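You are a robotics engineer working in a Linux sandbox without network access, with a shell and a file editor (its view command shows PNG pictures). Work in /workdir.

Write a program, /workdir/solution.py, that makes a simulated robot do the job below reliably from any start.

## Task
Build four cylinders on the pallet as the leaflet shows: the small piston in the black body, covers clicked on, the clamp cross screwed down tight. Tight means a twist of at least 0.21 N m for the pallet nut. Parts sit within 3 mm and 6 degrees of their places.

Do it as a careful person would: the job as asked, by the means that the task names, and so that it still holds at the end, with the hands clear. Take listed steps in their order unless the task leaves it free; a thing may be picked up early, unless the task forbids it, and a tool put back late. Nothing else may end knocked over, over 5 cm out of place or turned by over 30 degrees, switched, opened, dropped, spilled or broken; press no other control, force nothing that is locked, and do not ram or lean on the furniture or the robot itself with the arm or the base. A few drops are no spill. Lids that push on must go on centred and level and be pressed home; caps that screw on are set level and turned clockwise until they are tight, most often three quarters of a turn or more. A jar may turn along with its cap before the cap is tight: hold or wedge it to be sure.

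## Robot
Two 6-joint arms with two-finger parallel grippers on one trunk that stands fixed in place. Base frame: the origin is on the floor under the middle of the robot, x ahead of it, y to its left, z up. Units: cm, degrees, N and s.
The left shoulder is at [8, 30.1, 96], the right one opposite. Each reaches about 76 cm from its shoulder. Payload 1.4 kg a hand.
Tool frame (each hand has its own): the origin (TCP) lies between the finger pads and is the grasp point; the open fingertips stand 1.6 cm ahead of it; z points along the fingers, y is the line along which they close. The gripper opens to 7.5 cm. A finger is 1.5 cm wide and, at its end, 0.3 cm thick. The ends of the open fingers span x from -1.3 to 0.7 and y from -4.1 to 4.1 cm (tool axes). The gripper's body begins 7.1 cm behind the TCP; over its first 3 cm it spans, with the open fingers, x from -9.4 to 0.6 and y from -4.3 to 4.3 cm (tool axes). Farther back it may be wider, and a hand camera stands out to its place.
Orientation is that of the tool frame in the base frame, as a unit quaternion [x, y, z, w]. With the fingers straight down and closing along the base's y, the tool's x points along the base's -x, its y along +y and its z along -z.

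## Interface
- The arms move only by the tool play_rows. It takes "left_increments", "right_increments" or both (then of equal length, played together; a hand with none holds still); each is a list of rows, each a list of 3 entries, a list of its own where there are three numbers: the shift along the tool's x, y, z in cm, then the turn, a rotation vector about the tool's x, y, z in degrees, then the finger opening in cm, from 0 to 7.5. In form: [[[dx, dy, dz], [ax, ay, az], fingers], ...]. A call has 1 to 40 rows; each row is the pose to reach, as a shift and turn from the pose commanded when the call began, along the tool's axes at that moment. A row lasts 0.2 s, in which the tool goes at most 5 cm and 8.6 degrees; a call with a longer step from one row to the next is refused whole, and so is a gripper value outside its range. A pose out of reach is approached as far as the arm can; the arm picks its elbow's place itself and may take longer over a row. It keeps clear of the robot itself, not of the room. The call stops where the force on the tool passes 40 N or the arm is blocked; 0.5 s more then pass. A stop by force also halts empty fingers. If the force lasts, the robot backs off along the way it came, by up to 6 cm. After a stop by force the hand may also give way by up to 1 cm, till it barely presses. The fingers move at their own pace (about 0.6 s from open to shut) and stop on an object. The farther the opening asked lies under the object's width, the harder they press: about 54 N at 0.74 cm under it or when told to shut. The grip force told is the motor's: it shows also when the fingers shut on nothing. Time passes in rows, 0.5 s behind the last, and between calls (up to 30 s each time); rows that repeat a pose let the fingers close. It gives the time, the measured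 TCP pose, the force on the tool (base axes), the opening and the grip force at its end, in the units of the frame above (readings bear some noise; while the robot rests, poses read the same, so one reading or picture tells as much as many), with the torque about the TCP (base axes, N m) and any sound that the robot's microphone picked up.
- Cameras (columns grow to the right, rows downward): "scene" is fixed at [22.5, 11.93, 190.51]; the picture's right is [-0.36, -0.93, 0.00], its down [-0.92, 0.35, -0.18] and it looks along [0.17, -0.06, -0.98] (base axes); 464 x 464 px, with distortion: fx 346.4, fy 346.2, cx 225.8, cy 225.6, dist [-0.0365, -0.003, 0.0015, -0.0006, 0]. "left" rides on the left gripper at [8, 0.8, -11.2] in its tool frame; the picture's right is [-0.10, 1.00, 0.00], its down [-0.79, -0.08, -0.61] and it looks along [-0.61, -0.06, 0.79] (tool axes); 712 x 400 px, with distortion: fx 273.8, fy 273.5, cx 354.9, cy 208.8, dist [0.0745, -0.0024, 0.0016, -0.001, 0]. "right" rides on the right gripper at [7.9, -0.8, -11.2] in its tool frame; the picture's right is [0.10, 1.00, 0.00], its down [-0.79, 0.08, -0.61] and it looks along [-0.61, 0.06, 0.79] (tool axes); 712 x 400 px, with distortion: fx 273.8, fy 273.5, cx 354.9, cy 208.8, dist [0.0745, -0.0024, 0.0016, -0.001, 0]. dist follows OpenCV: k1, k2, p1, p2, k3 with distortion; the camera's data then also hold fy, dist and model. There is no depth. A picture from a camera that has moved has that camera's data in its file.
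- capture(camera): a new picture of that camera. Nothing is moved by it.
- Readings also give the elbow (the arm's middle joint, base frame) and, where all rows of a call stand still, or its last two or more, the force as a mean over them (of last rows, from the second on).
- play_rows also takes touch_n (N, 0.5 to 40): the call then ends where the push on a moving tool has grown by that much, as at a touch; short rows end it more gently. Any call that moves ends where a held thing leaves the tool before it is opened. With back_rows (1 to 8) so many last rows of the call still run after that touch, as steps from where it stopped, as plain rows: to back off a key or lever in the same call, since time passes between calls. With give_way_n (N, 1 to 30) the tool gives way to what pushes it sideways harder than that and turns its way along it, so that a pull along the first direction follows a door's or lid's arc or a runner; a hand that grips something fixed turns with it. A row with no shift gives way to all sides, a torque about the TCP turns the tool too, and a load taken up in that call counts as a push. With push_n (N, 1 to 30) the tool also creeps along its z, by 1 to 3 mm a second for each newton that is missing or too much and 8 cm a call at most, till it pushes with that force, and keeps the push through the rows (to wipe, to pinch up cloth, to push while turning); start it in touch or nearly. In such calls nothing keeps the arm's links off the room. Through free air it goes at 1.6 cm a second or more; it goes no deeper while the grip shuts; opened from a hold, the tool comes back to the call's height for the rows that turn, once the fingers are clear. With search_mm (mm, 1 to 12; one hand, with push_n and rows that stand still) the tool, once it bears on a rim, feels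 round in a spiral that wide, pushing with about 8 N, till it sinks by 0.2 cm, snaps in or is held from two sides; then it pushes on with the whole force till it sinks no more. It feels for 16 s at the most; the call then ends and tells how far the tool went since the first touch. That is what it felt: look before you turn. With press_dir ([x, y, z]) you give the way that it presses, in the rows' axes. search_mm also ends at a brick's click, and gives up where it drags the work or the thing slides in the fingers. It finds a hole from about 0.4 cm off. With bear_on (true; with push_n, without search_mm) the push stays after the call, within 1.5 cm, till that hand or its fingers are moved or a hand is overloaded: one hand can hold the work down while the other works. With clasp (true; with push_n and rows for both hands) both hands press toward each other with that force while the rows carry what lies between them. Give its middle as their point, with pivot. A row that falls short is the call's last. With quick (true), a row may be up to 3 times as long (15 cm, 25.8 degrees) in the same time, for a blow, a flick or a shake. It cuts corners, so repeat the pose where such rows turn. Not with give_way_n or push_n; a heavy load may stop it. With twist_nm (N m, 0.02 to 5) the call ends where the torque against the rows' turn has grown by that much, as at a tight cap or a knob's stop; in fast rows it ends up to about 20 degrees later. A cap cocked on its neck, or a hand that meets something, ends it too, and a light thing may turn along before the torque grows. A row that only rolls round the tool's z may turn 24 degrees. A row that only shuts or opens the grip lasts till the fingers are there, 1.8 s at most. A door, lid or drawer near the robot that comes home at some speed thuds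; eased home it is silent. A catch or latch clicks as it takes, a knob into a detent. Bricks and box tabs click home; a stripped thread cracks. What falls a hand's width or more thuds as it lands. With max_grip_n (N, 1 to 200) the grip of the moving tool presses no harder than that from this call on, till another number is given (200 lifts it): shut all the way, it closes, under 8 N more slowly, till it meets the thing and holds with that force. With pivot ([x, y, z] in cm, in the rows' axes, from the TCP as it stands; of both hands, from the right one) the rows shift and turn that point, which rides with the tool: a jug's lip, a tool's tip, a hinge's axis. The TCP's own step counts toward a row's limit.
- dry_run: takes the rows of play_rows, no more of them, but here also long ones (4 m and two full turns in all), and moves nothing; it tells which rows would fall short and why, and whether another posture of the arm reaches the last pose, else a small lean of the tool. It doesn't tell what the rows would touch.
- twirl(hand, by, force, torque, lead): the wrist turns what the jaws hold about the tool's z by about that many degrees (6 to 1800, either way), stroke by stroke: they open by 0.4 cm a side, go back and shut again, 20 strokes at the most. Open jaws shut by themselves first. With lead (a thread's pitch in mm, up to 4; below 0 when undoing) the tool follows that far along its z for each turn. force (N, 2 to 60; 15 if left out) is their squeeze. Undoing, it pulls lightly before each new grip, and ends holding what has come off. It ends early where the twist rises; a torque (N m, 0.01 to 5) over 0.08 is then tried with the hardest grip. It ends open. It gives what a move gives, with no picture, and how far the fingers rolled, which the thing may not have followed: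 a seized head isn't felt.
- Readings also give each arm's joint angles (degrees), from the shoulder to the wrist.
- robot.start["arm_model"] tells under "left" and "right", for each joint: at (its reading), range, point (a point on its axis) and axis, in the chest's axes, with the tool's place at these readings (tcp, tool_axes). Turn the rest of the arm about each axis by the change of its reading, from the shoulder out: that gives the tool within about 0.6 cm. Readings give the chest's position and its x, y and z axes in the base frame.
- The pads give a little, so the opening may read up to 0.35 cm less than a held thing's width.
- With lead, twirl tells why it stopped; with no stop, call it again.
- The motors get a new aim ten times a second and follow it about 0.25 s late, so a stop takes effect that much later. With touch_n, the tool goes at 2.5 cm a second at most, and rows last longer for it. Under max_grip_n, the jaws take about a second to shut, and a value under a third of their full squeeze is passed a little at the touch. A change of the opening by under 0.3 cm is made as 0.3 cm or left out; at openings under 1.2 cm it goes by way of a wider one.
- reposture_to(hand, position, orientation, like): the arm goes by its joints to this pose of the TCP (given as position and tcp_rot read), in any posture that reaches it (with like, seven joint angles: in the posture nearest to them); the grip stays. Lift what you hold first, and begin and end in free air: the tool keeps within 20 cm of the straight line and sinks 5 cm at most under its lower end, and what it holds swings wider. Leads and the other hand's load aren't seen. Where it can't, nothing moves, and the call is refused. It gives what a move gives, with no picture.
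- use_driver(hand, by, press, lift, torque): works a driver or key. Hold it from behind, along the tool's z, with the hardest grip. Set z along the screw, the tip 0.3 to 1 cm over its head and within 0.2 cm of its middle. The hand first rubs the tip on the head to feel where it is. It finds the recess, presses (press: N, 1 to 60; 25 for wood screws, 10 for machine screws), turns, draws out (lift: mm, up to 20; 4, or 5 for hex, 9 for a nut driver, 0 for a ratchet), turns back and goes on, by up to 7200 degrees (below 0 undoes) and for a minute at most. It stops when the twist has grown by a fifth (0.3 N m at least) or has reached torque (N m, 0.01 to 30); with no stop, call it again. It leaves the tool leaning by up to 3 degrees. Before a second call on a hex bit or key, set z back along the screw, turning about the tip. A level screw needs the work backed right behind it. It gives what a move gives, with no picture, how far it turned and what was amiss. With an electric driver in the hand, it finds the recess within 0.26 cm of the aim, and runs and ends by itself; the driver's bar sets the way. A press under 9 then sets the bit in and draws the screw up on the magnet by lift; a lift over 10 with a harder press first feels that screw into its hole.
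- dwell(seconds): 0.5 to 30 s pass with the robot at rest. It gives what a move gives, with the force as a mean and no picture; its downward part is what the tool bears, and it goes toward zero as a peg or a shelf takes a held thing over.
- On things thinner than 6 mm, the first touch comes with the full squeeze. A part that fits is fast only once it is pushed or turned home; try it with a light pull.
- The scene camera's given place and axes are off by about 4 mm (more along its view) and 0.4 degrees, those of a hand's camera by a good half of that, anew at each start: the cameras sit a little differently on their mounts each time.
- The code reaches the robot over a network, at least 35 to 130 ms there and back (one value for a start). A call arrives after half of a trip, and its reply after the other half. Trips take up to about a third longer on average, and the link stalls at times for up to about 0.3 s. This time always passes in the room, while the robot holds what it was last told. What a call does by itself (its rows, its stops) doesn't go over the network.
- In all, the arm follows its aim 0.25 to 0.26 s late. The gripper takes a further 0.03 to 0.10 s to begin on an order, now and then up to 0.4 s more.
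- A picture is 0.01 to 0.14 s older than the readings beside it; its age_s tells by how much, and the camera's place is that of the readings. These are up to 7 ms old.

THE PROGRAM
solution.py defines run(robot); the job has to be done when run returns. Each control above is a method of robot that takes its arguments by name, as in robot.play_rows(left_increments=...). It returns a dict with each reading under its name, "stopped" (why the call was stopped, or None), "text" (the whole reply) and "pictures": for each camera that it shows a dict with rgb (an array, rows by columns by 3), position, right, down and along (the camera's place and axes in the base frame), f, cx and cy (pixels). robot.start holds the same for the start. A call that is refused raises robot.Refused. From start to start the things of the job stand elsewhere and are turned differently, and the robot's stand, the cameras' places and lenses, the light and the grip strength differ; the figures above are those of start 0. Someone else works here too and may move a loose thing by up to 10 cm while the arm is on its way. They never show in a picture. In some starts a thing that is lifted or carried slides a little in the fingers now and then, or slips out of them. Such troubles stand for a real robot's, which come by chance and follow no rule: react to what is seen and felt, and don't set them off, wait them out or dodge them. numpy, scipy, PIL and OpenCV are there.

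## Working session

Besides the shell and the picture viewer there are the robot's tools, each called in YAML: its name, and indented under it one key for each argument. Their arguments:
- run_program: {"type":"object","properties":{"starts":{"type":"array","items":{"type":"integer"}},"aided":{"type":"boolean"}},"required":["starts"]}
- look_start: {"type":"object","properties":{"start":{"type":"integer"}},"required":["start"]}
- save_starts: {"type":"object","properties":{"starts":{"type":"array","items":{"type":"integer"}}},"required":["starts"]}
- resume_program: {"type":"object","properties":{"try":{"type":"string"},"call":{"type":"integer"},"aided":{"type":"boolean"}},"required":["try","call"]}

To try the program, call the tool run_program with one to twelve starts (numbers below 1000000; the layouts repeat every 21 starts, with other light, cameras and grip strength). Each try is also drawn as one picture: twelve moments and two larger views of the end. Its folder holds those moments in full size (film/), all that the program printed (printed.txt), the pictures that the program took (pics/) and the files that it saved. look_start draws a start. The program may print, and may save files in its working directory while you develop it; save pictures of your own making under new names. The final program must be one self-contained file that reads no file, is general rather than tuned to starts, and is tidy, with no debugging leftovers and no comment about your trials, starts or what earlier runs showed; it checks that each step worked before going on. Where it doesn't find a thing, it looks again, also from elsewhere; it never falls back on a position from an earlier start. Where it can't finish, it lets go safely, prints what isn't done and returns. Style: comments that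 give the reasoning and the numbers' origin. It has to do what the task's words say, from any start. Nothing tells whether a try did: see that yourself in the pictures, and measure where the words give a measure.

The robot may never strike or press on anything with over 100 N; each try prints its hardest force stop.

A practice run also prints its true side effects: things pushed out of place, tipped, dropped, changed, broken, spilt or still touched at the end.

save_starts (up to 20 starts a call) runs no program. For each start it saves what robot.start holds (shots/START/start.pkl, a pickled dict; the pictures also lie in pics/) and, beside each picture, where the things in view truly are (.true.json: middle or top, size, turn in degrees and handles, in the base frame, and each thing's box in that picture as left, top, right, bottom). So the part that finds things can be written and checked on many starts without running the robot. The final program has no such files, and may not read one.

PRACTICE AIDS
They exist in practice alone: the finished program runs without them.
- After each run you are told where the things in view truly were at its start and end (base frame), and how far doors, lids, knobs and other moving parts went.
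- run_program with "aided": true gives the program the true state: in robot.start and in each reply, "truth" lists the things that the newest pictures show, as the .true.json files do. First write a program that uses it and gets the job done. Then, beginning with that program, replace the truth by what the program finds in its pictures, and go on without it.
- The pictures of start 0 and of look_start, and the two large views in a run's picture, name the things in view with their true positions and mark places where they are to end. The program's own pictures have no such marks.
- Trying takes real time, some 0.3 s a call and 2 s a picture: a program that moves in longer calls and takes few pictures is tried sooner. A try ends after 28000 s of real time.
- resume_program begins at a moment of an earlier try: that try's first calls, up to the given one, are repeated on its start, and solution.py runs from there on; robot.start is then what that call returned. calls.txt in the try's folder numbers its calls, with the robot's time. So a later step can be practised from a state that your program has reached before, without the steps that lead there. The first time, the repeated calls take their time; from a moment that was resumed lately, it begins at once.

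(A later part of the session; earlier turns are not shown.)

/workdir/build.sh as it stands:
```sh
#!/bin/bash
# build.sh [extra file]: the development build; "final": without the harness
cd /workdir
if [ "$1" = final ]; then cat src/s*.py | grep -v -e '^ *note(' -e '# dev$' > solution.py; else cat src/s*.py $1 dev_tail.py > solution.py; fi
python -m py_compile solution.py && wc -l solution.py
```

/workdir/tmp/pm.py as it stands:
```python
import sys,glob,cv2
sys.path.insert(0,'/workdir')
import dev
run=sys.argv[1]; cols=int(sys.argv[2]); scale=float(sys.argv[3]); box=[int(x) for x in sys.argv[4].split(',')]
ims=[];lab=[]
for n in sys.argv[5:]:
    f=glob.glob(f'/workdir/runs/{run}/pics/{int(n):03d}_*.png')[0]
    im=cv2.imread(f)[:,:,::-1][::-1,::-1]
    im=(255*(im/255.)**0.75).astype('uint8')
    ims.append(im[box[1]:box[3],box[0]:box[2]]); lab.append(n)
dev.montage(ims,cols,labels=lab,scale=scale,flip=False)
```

View /workdir/tmp/a.png

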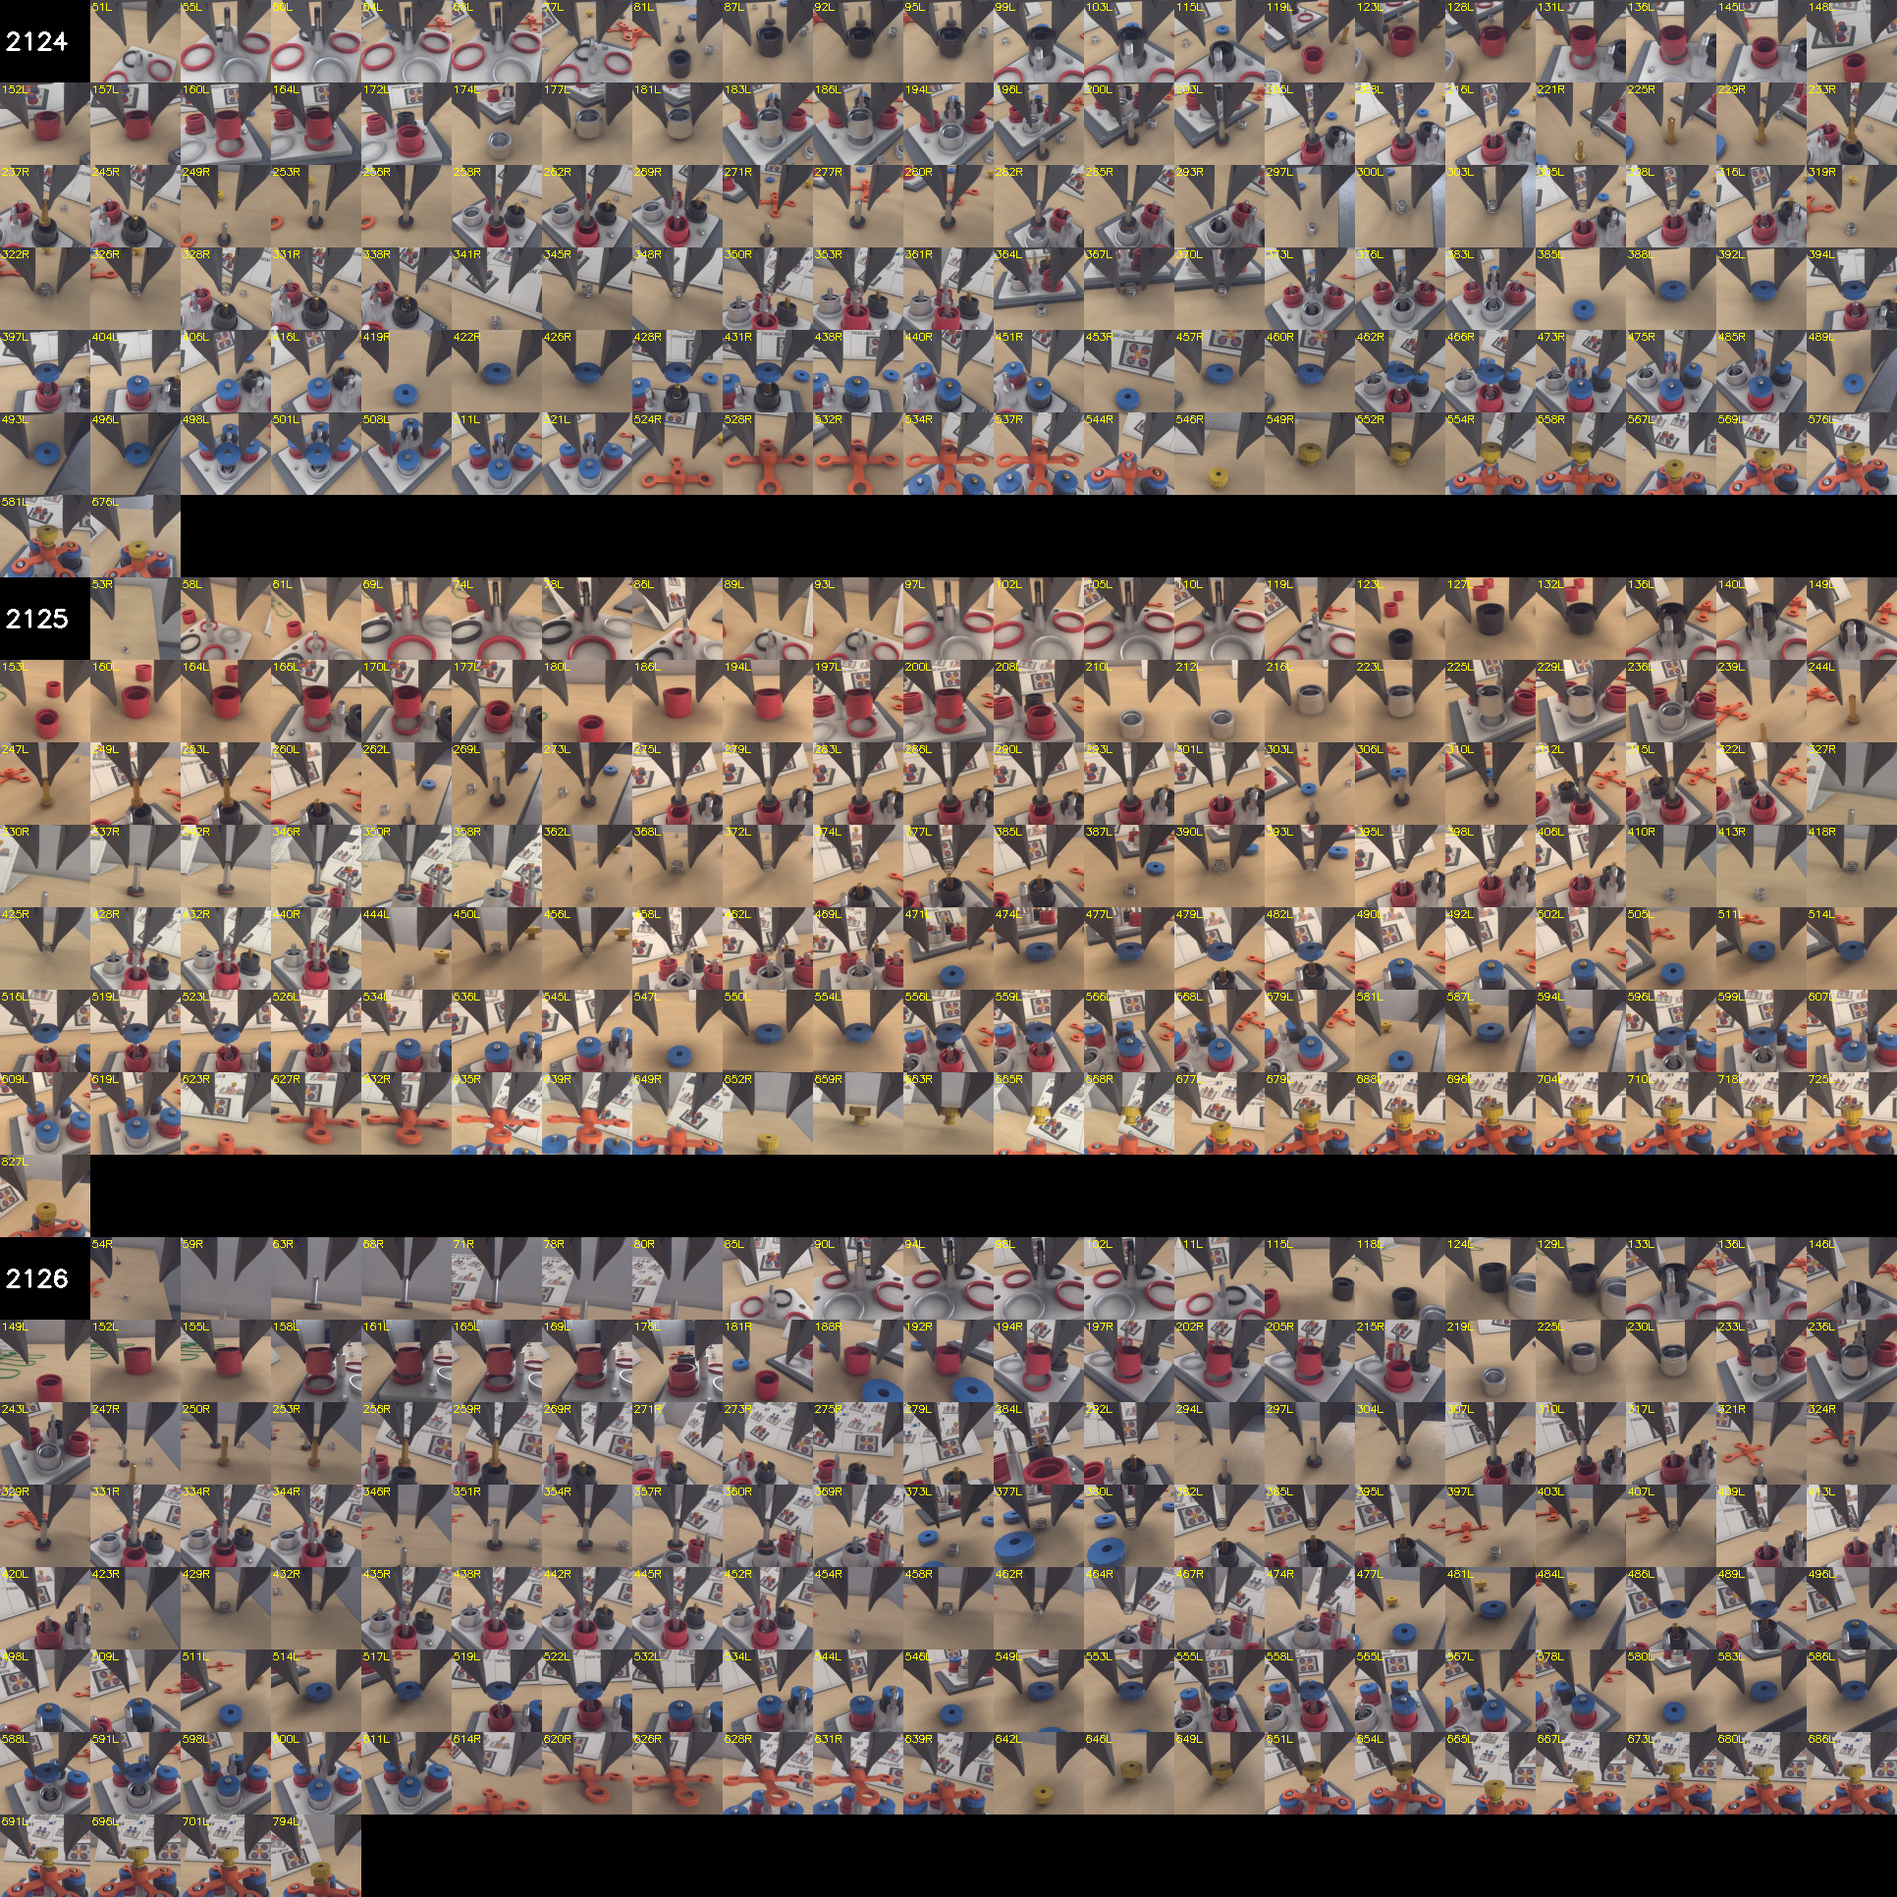

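View /workdir/tmp/b.png

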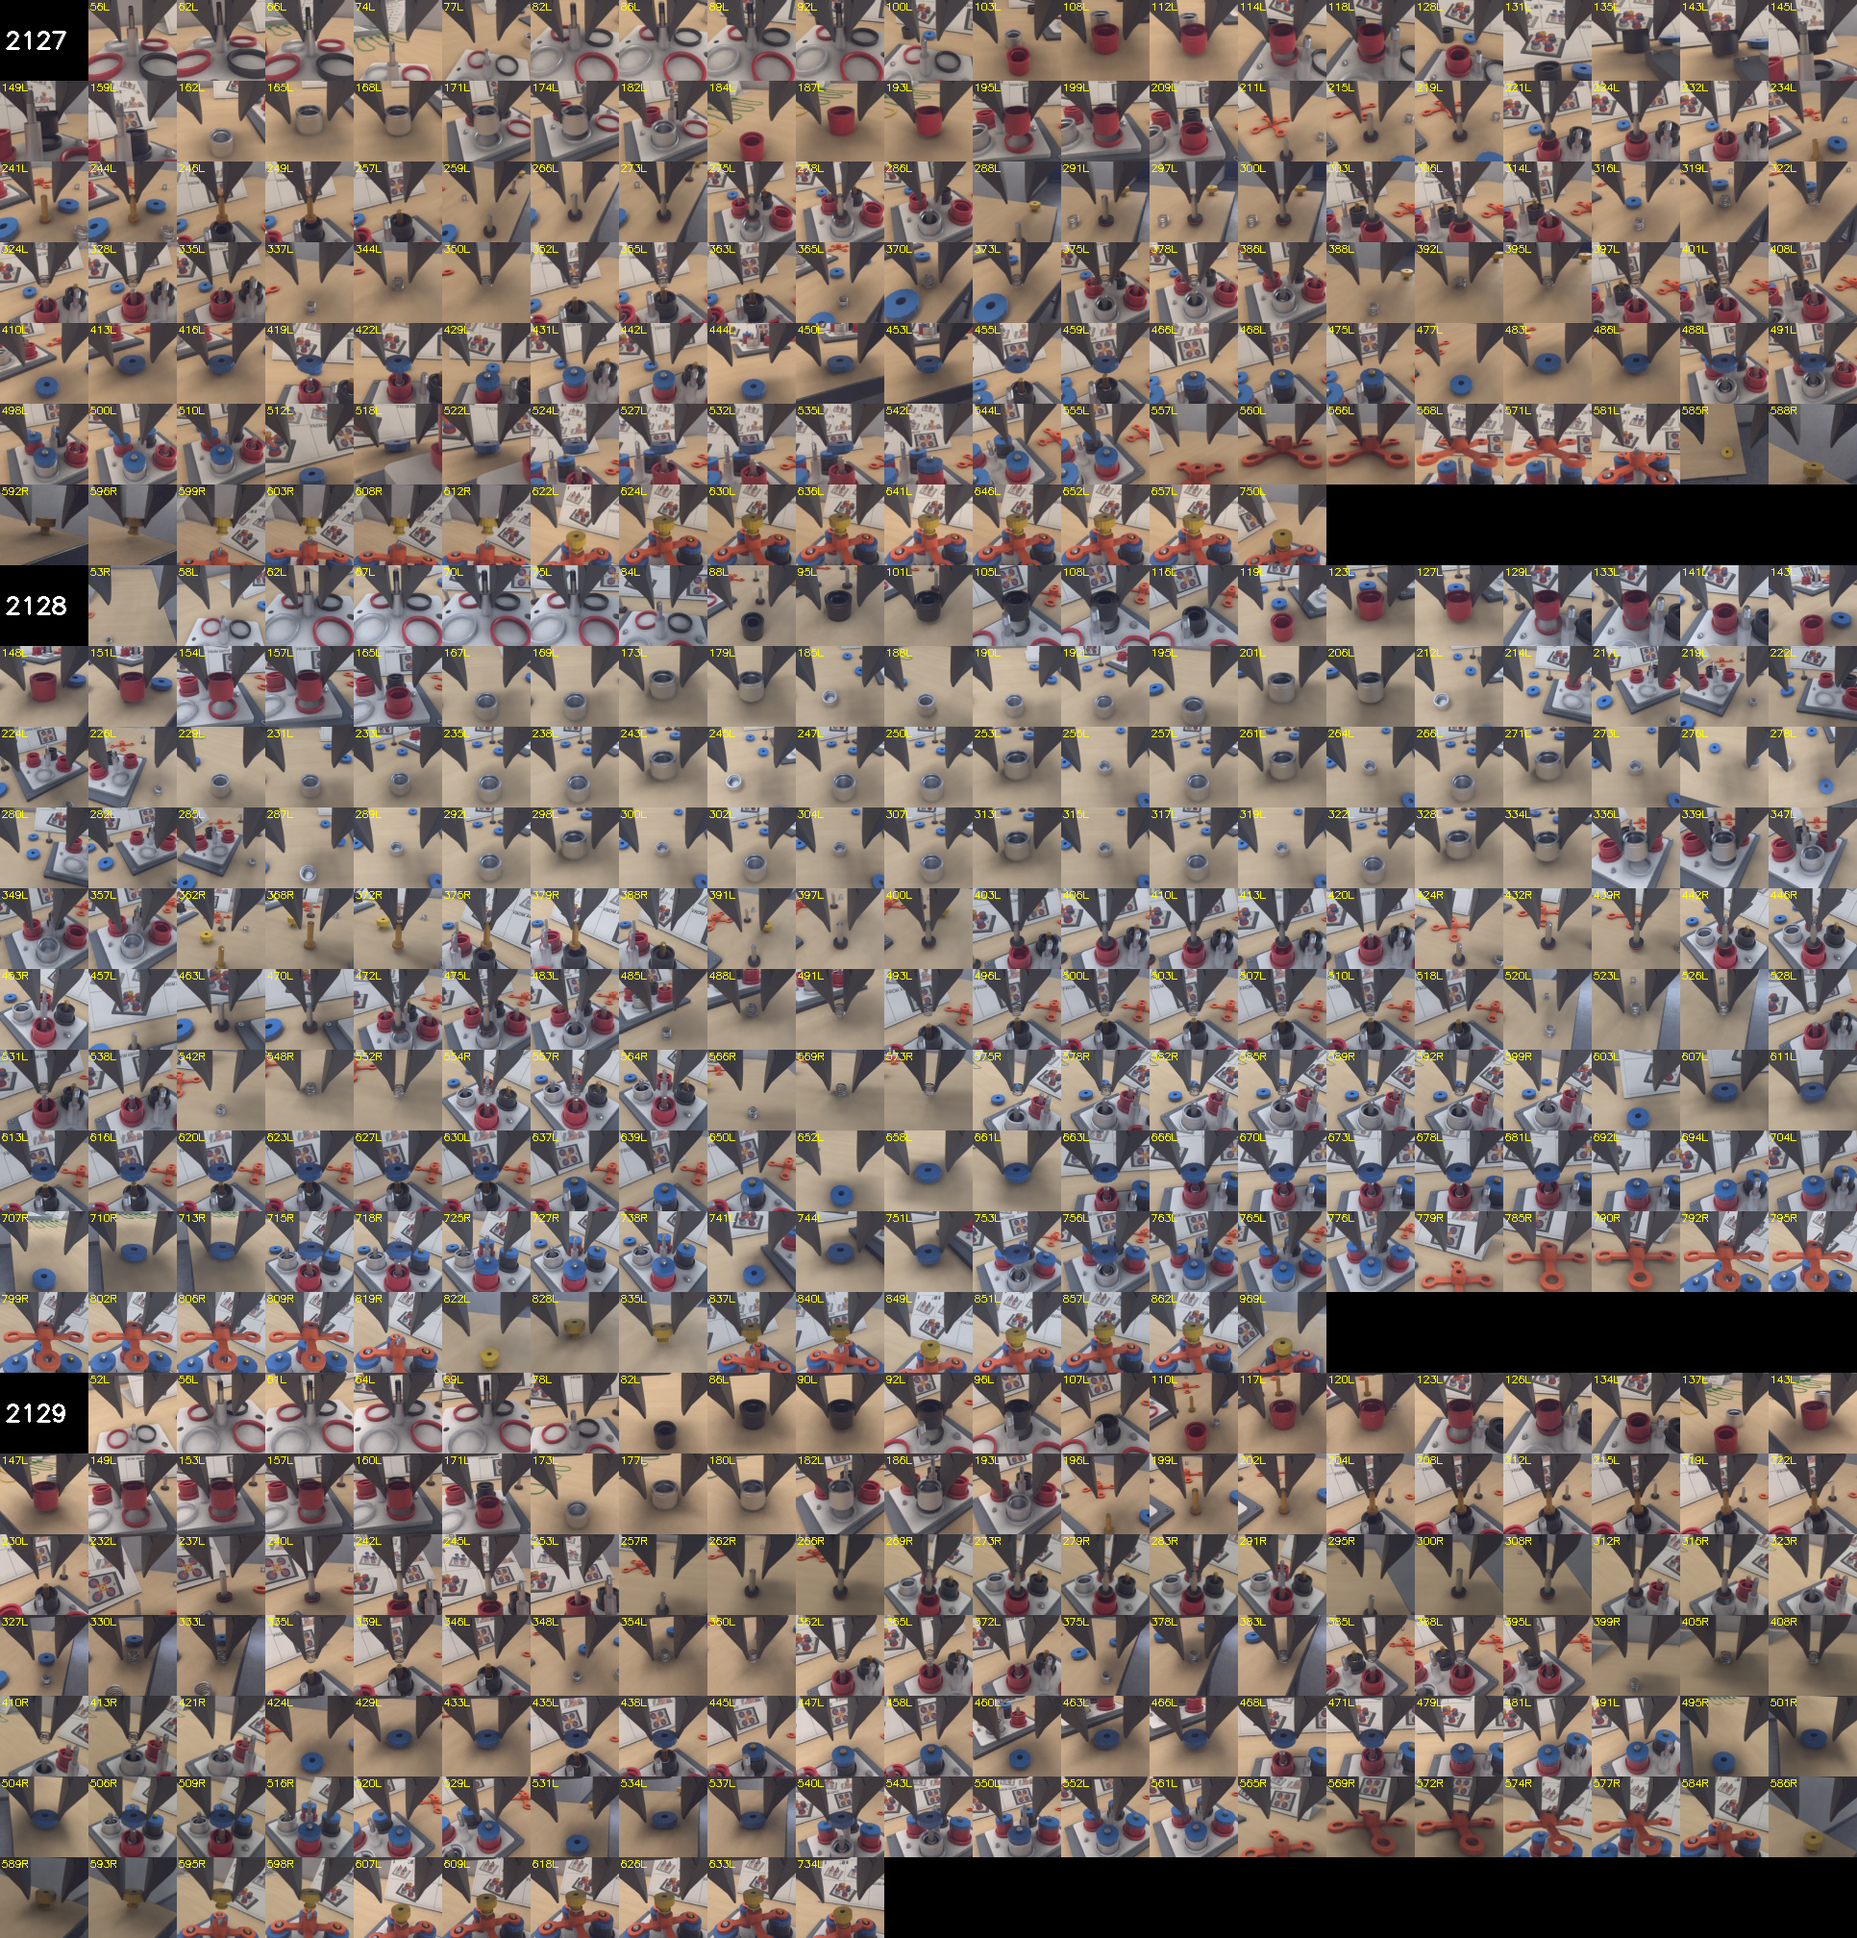

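View /workdir/tmp/c.png

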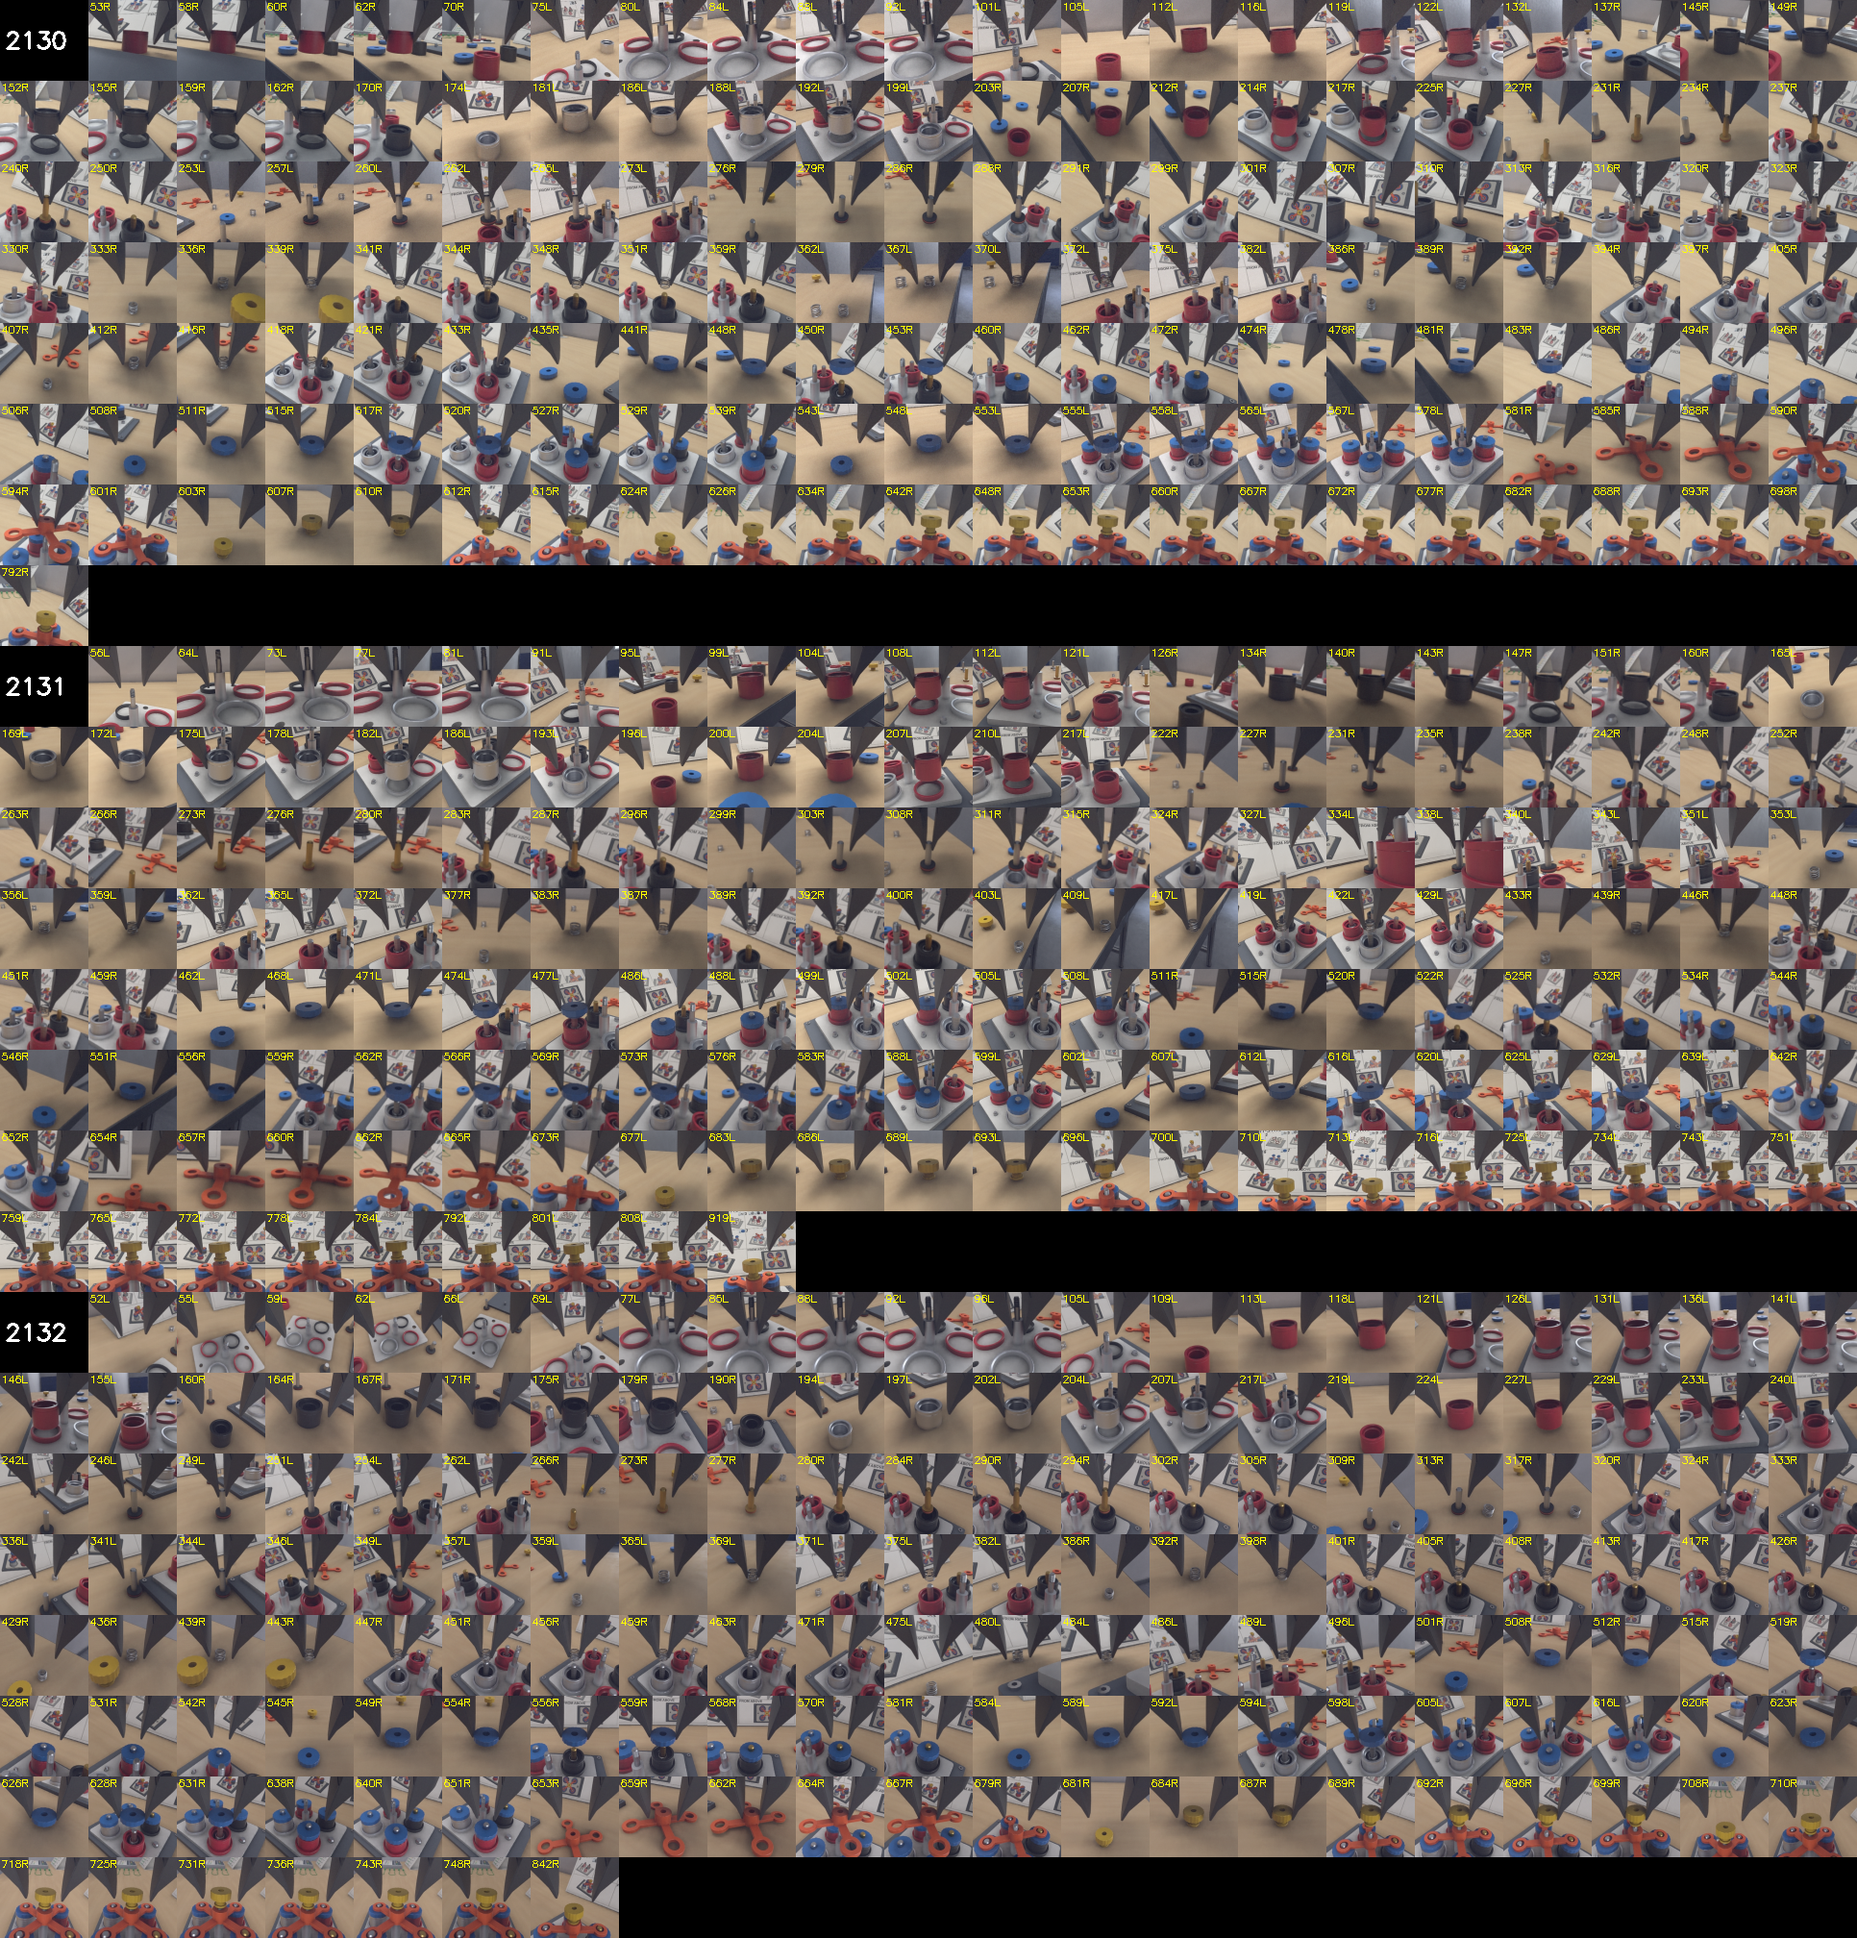

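```bash
cd /workdir && python tmp/pm.py 032_start2128 5 0.8 156,60,556,400 169 173 179 185 206 212 238 243 245 253 298 313 322 328 334; sed -n '/^class Job/,$p' src/s80_job.py | grep -n "def " 
```

```text
8:    def __init__(self, robot):
17:    def outlook(arm, bearing, distance, height, yaw, tilt):
21:    def park(self, arm):
26:    def travel(self, arm, goal, opening=None):
32:    def working(self):
35:    def survey(self):
57:    def sweep(self, arm, askew):
70:    def look(self, arm, scatter=None):
79:    def look_at(self, place, yaw=0, scatter=None):
93:    def peer(self, place, yaw):
101:    def free(self, kind):
104:    def outposts(self, kind, count):
111:    def spot_fallen(self, view, kind, place, checked, seats=()):
138:    def trace(self, seat=None):
153:    def find(self, kind):
164:    def make_way(self, things, most):
173:    def choose(self, seat, askew):
192:    def take(self, hop):
199:        def grip():
202:        def as_planned(view):
208:        def lies_otherwise(view):
240:    def insert(self, arm, seat, yaw):
245:        def aim(height):
265:    def line_up(self, arm, aim):
282:    def lower(self, arm, aim, goal, slack):
284:        def above():
300:    def let_go(self, arm):
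306:    def press(self, thing, forces):
316:        def aim(above):
335:    def snaps(self):
338:    def seen_at(self, thing, seat):
357:    def stance(self, piston, seat):
367:    def straighten(self, piston, seat):
382:    def seated(self, thing, seat, snaps):
418:    def start_thread(self, arm):
426:    def screw_down(self, nut, seat):
430:        def yaw_now():
433:        def at(yaw, up=0.0):
436:        def arc(yaws, up=0.0):
439:        def steps(to, step):
442:        def twist():
483:    def deliver(self, hop, seat):
502:    def put_down(self, arm, at):
506:        def aim(above):
524:    def recover(self, arm, origin):
555:    def carry_out(self, hop, seat=None):
568:    def bring(self, seat):
591:    def draw_back(self):
598:    def draw_in(self):
614:    def fill(self, seats):
622:    def build(self):
638:    def retire(self):
650:def run(robot):
```

View /workdir/tmp/a.png

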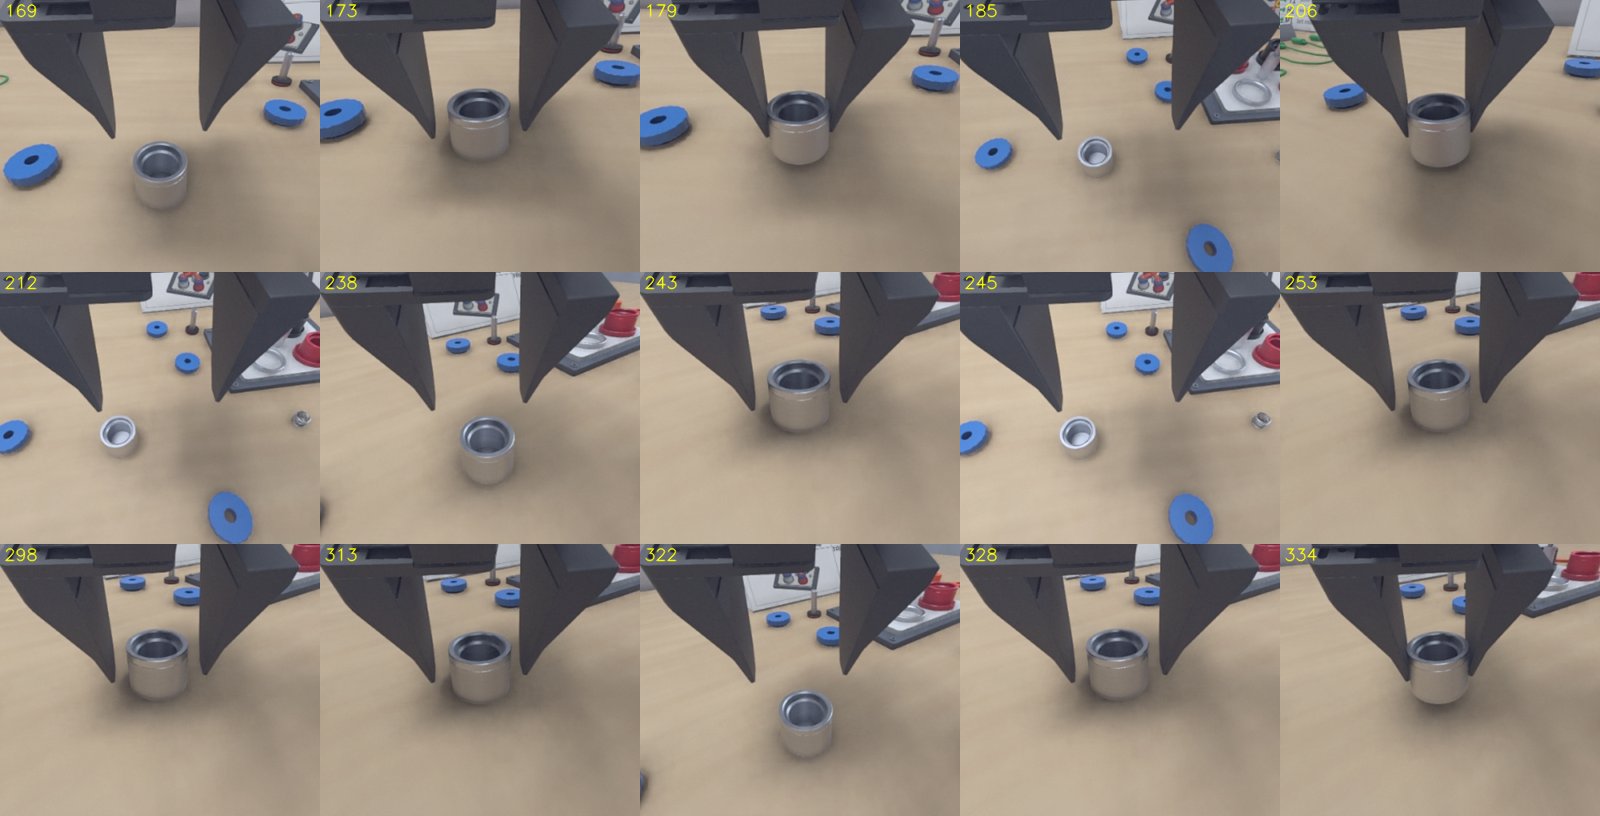

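```bash
cd /workdir && sed -n '/^class Job/,$p' src/s80_job.py | sed -n '35,240p;483,501p;524,590p'
```

```text
    def survey(self):
        """Finds each camera's place on its hand, the base plate, the arms' errors and the parts."""
        world = self.world
        # The hands start high above the bench, but one may be in the other's way.
        for arm in self.arms:
            arm.play(line(arm.aim, self.outlook(arm, *self.PARK), 4.6))
        for askew in (0, -12, 12):
            shots = [(arm.eye, *shot) for arm in self.arms for shot in self.sweep(arm, askew)]
            # All else is measured against the base plate, so a picture that shows it comes first.
            for k, shot in enumerate(shots):
                for base in world.discover(world.open_view(*shot), [BASE])[:1]:
                    base.placed, votes = True, 0
                    for view in (world.open_view(*shot) for shot in shots[k:] + shots[:k]):
                        world.learn(view)
                        votes += world.judge_pins(view, base) if base in view.poses and view.shows(base) else 0
                        world.discover(view, KINDS[1:])
                    base.at = base.at @ upright(0, 0, 0, 0 if votes > 0 else 180)
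                    world.mark_safe()
                    note("counts", [(k.name, len(self.world.all_of(k))) for k in KINDS if len(self.world.all_of(k)) != k.count])
                    return
        raise Hopeless("the base plate isn't to be seen")

    def sweep(self, arm, askew):
        """One hand's round of pictures, each with its reading.  They also tell where its camera sits."""
        shots = []
        for bearing, *rest in self.OUTLOOKS:
            rows = line(arm.aim, self.outlook(arm, bearing + askew, *rest), 4.6)
            arm.play(rows + rows[-1:])
            shots.append(arm.picture())
        arm.play(line(arm.aim, self.outlook(arm, *self.PARK), 4.6))
        self.parked.add(arm)
        arm.eye.mount = fit_mount([Picture(data) for data, _ in shots], arm.eye.given_mount, arm.width)
        note("mount", step_of(arm.eye.given_mount @ inv(arm.eye.mount)))
        return shots

    def look(self, arm, scatter=None):
        """A picture from where the hand is.  What isn't where it was, or is still missing, is looked for in it."""
        view = arm.look(scatter)
        kinds = [kind for kind in KINDS
                 if sum(not t.misses for t in self.world.all_of(kind)) < kind.count and kind not in self.world.dropped]
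        if kinds:
            self.world.discover(view, kinds)
        return view

    def look_at(self, place, yaw=0, scatter=None):
        """A picture of a place on the bench, taken from 15 cm before it by the nearer arm."""
        arm = min(self.arms, key=lambda arm: norm((place[:2] - root_of(arm.side)[:2])) - 6 * (arm not in self.parked))
        out = place[:2] - root_of(arm.side)[:2]
        bearing = np.degrees(np.arctan2(out[1], out[0]))
        distance = np.clip(norm(out) - 8, 26, 58)
        # The camera, 8 cm behind and 11 cm above the tool, looks 38 degrees farther ahead than the fingers point.
        sight = np.degrees(np.arctan2(norm(out) - distance + 8, 25))
        tilt = np.clip(sight - 30 + np.clip(distance - 42, 0, 20), -15, 30)
        at = self.outlook(arm, arm.side * bearing, distance, 89, 0, tilt)
        spin = upright(*place[:2], 0, yaw) @ inv(upright(*place[:2], 0))
        self.travel(arm, arm.within_reach(spin @ at), 7.5)
        return self.look(arm, scatter)

    def peer(self, place, yaw):
        """A picture of a place from 21 cm, where there is room for that."""
        posture = self.planner.view_posture(place, yaw, self.working())
        if not posture:
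            return self.look_at(place, yaw)
        self.travel(*posture, 7.5)
        return self.look(posture[0])

    def free(self, kind):
        return [t for t in self.world.all_of(kind) if not (t.placed or t.misses)]

    def outposts(self, kind, count):
        """Places and yaws to look for a part from: round where the last ones have gone, then all over the bench."""
        near = [place + by for place in self.world.gone.get(kind, [])[-count:]
                for by in ((0, 0), (-7, 7), (-7, -7), (8, 0))]
        bench = [np.array([x, y], float) for y in (52, 32, 12, -8, -28, -48) for x in (30, 48, 66)]
        return [(place, yaw) for places in (near, bench) for yaw in (0, 35, -35) for place in places]

    def spot_fallen(self, view, kind, place, checked, seats=()):
        """The part that this view shows lying about, or None.
        One outline suits many poses, so three more views decide."""
        world = self.world
        first = world.loose_search(view, kind)
        for _ in range(3):
            at = world.discover_fallen([first], kind, place, 18, seats, checked=checked)
            if at is None:
                return None
            note("FALLEN?", kind.name, at[:3, 3], "lean %.0f" % lean_of(at))
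            spot = carry(at, UP * kind.height / 2)
            look = self.look_at if kind.period else self.peer
            searches = [world.loose_search(look(spot, yaw), kind) for yaw in (40, 0, -40)]
            at = world.discover_fallen(searches, kind, spot[:2], 5, seats, [at])
            if len(self.free(kind)) + world.placed(kind) >= kind.count:
                return None
            if at is not None:
                note("FALLEN", kind.name, at[:3, 3], "lean %.0f" % lean_of(at))
                thing = world.add(kind, at)
                if kind.fallen(at):
                    world.lay(thing, at, LYING)
                else:
                    world.put(thing, pose((*at[:2, 3], TABLE_Z), at[:3, :3]), 0.2)
                return thing
            checked.append(spot[:2])
        return None

    def trace(self, seat=None):
        """Looks where the parts that have just fallen are.  Returns the one that has fallen into the seat, or None."""
        world, lucky = self.world, None
        while world.dropped:
            kind, checked = world.dropped[-1], []
            seats = seat.landings() if seat and seat.kind is kind else []
            found = (self.spot_fallen(self.look_at(place, yaw), kind, place, checked, seats)
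                     for place, yaw in self.outposts(kind, 1))
            thing = next(filter(None, found), None)
            if thing and seats and seat.holds(thing.at):
                world.put(thing, thing.at, 0.1)
                thing.placed, lucky = True, thing
            world.dropped.pop()
        return lucky

    def find(self, kind):
        """Looks for a free part, standing or fallen."""
        for thing in [t for t in self.world.all_of(kind) if t.misses]:
            self.world.gone.setdefault(kind, []).append(thing.at[:2, 3])
        checked = []
        for place, yaw in self.outposts(kind, 2):
            view = self.look_at(place, yaw)
            if self.free(kind) or self.spot_fallen(view, kind, place, checked) or self.free(kind):
                return
        raise Hopeless(f"no {kind.name} is to be seen")

    def make_way(self, things, most):
        """The cheapest hop that makes one of these parts easier to take, or None.
        Each gets so many such hops at most."""
        hops = {self.planner.make_way(thing): thing for thing in things if self.helped.count(thing) < most}
        hop = cheapest(hops)
        if hop:
            self.helped.append(hops[hop])
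        return hop

    def choose(self, seat, askew):
        """The first hop for the free part of the right kind that is easiest to bring.  A fallen one comes first, since
        it may lie in the way."""
        kind, planner = seat.kind, self.planner
        if not self.free(kind):
            self.find(kind)
        goal, rise = seat.at(seat.release), seat.entry - seat.release + HOVER
        for fallen in (True, False):
            things = [thing for thing in self.free(kind) if kind.fallen(thing.at) == fallen]
            steady = [thing for thing in things if lean_of(thing.at) < 35]
            hop = cheapest(planner.plan(thing, goal, rise, False, askew) for thing in steady)
            if not (hop and hop.cost < HOP_COST + 2):
                hop = (cheapest(planner.plan(thing, goal, rise, True, askew) for thing in steady)
                       or cheapest(planner.stand_up(thing) for thing in things if fallen and not kind.period)
                       or self.make_way(steady, 4))
            if hop:
                return hop
        raise Hopeless(f"no {kind.name} is within reach")

    def take(self, hop):
        """Closes the fingers on the part.
        Returns False where it or its neighbours weren't where they had been seen."""
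        thing, arm, kind, eye = hop.thing, hop.arm, hop.thing.kind, hop.arm.eye
        note("HOP", thing.kind.name, thing.at[:2, 3], arm.name, "cost %.1f" % hop.cost, "tilt %.0f" % (180 - lean_of(hop.axes)), "yaw %.0f" % (yaw_of(hop.axes) % 360 - 180), type(hop.grip).__name__, "lean %.0f to %.0f" % (lean_of(thing.at), lean_of(hop.goal)), hop.goal[:3, 3], hop.last)
        planned = thing.at

        def grip():
            return arm.within_reach(hop.grip.pose(thing.at, hop.axes), 51.55)

        def as_planned(view):
            gap = self.planner.room_round(thing).clearance(grip(), hand_points(arm.width))
            note("gap", gap, "miss", (arm.tool() - grip())[:3, 3])
            return (view.shows(thing) and thing in self.world.things and thing.kind is kind and gap > 0.1
                    and norm((thing.at - planned)[:2, 3]) < 1.5 and norm(turn_of(inv(planned) @ thing.at)) < 20)

        def lies_otherwise(view):
            across, along = coils(view.picture, inv(view.camera()) @ thing.at, view.hand())
            note("coils", across / along)
            return across < 1.1 * along

        self.world.stir(thing, 0.1)
        above = max(4.5, kind.height - hop.grip.height + 1.5)
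        self.travel(arm, arm.within_reach(moved(grip(), UP * above)), hop.grip.opening)
        if not as_planned(self.look(arm)):
            return False
        if arm.go(moved(grip(), UP * 0.5), 1.2):
            raise Trouble(f"the hand met something over the {kind.name}")
        arm.settle(grip(), 0.8 * hop.grip.slack, 0.8 * hop.grip.slack)
        view = self.look(arm)
        if not as_planned(view):
            return False
        wrong = kind is SPRING and lies_otherwise(view)
        if not wrong:
            arm.settle(grip(), hop.grip.slack, hop.grip.slack)
            arm.grip(0)
        if wrong or not -0.5 < arm.width - kind.width < 0.2:
            arm.grip(hop.grip.opening)
            self.world.drop(thing)
            return False
        # The fingers centre the part between them.
        hold = inv(arm.tool()) @ thing.at
        axis_at_pads = carry(hold, UP * (hop.grip.height + 0.7))
        note("taken", kind.name, "width", arm.width, "off", axis_at_pads)
        eye.load, eye.girth = thing, kind.width
        eye.first = eye.taken = eye.hold = moved(hold, (0, -axis_at_pads[1], 0))
        return True

    def insert(self, arm, seat, yaw):
    def deliver(self, hop, seat):
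        """Carries the part in the fingers to its seat and lets it go there."""
        thing, arm = hop.thing, hop.arm
        try:
            self.insert(arm, seat, yaw_of(hop.goal))
            if thing.kind is NUT:
                self.start_thread(arm)
        except Dropped:
            # If it was already on its way into the seat, it has most likely fallen in.
            off = (arm.tool() @ arm.eye.hold - seat.at(seat.entry))[:3, 3]
            if norm(off[:2]) > 0.3 or off[2] > 0:
                raise
        self.let_go(arm)
        thing.placed = True
        self.world.stir(seat.parent, 0.03)
        if thing.kind not in (COVER, NUT):
            thing.at[2, 3] = seat.at(seat.home)[2, 3]
        arm.rise(3.5)

    def recover(self, arm, origin):
        """Gets the hand empty after a trouble: a part that it still holds goes back where it came from."""
        eye = arm.eye
        for _ in range(3):
            thing = eye.load
            try:
                if thing and arm.width < 0.4:
                    note("DROPPED", thing.kind.name, (arm.tool() @ eye.hold)[:3, 3])
                    thing.at, eye.load = arm.tool() @ eye.hold, None
                    self.world.drop(thing)
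                elif thing and arm.width < eye.girth - 0.6:
                    # The pallet has slid so far that the fingers have caught its post by the thin end.
                    note("THREAD", arm.width)
                    eye.girth = arm.width
                    slide = SHOULDER + 0.7 - carry(inv(eye.hold), PAD)[2]
                    eye.first = eye.taken = eye.hold = eye.hold @ pose(-UP * slide)
                if eye.load:
                    arm.rise(3.0)
                    self.look(arm)
                    self.put_down(arm, origin)
                return
            except Trouble:
                note("RECOVER", __import__("sys").exception())
                continue
        if eye.load:
            # As a last resort it is set down on whatever is under it.
            thing = eye.load
            arm.go(moved(arm.tool(), UP * (TABLE_Z - thing.kind.lowest(arm.tool() @ eye.hold))), 0.5, touch_n=6)
            self.let_go(arm)
            self.world.drop(thing)

    def carry_out(self, hop, seat=None):
        """One hop.  Whatever goes wrong in it, the hand is empty afterwards."""
        try:
            if self.take(hop):
                hop.arm.go(moved(hop.arm.tool(), UP * 1.2), 0.6, learn=0)
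                self.look(hop.arm)
                self.deliver(hop, seat) if hop.last else self.put_down(hop.arm, hop.goal)
            else:
                self.world.in_vain.append((hop.thing.kind, hop.thing.at[:2, 3]))
        except Trouble:
            self.recover(self.working(), hop.thing.at)
            raise

    def bring(self, seat):
        """Brings a part to its seat.  After a failure, grips from another side are liked best."""
        thing, failures, snaps = None, 0, self.snaps()
        for _ in range(24):
            try:
                thing = self.trace(seat) or thing
                if not (thing in self.world.things and thing.placed):
                    hop = self.choose(seat, (0, 30, -30)[failures % 3])
                    thing = hop.thing
                    self.carry_out(hop, seat)
                if thing.placed and seat.kind is NUT:
                    self.screw_down(thing, seat)
                if thing.placed and self.seated(thing, seat, snaps):
                    seat.thing = thing
                    return
            except Trouble as trouble:
                note("FAILURE", trouble)
                failures += 1
                if failures == 8 or isinstance(trouble, Hopeless):
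                    raise
                self.draw_back()
        raise Trouble(f"the {seat.kind.name} doesn't stay in its place")
```

```bash
cd /workdir && ./build.sh && cp solution.py runs/sol033.py && grep -n "def convincing" -A22 src/*.py | cut -d- -f3- ; sed -n '/    def update/,/    def [a-z_]*(/p' src/s60_world.py | head -5; grep -n "    def " src/s60_world.py
```

```text
2901 solution.py
src/s60_world.py:64:def convincing(kind, share, count):
    """Whether a fit is good enough to tell a part that wasn't known to be there."""
    return share >= least_share(kind) + 0.2 and count >= (6 if kind is SPRING else 12)


class World:
    """A Kalman filter over both arms' errors and the poses of all things, fed by the hands' pictures."""

    # What a single picture gets wrong about a thing however many edges it shows: cm and degrees.
    SCATTER = np.array([0.025, 0.025, 0.025, 0.15, 0.15, 0.15])
    # How well a part's pose at the pads is known when it has been taken, and when it may have slid between them.
    FIRM, LOOSE = (0.06, 0.05, 0.06, 0.4, 0.8, 0.4), (0.15, 0.06, 0.4, 0.6, 4.0, 0.6)

    def __init__(self):
        self.doubt = np.diag(np.tile(Errors.SPREAD, 2) ** 2)
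        self.eyes, self.things = [], []
        # For each kind, the places that a part of it has gone from; and the kinds of those that have only just fallen.
        self.gone, self.dropped = {}, []
        # The kind and the place, for each time that a hand has come for a part in vain.
        self.in_vain = []
        # The middles of 1 cm cells over all that the arms reach, and which of them have been seen as bare wood.
        self.cells = np.stack(np.meshgrid(np.arange(15.0, 90), np.arange(-70.0, 80), indexing="ij"), -1)
        self.bare = np.zeros(self.cells.shape[:2], bool)
    def update(self, view, things, fit, slopes, doubt):
        eye = view.eye
        gain = self.doubt @ slopes.T @ inv(doubt)
        self.doubt -= gain @ (doubt - fit.doubt) @ gain.T
        self.doubt = (self.doubt + self.doubt.T) / 2
5:    def __init__(self, kind, at, slot):
14:    def __init__(self, side, given_mount, slot):
22:    def hold_doubt(self, spread):
36:    def __init__(self, picture, eye, read):
40:    def camera(self, values=None):
43:    def hand(self):
48:    def shows(self, thing):
51:    def astray(self, fixed):
77:    def __init__(self):
89:    def mark_safe(self):
95:    def add_eye(self, side, given_mount):
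99:    def add(self, kind, at):
109:    def lay(self, thing, at, spread=(0.4, 0.4, 0.4, 5, 5, 5)):
116:    def put(self, thing, at, spread):
121:    def forget(self, thing):
125:    def drop(self, thing):
130:    def unsettle(self, eye):
135:    def stir(self, thing, spread):
139:    def scatter(self, thing):
142:    def standing(self):
145:    def all_of(self, kind):
148:    def placed(self, kind):
151:    def shunned(self, kind):
156:    def open_view(self, eye, data, reading):
171:    def in_view(self, view):
182:    def background(self, view, without=()):
187:    def fit(self, view, things, scatter):
208:    def fit_load(self, view):
250:    def learn(self, view, scatter=None):
275:    def shade(self, view, at, radius, heights):
288:    def judge_shades(self, view, thing):
301:    def judge_pins(self, view, base):
310:    def update(self, view, things, fit, slopes, doubt):
332:    def confirm(self, view, kind, at, without=()):
349:    def discover(self, view, kinds):
380:    def loose_search(self, view, kind, without=()):
383:    def on_bench(self, places):
391:    def discover_fallen(self, searches, kind, middle, reach, seats=(), guesses=(), checked=()):
```

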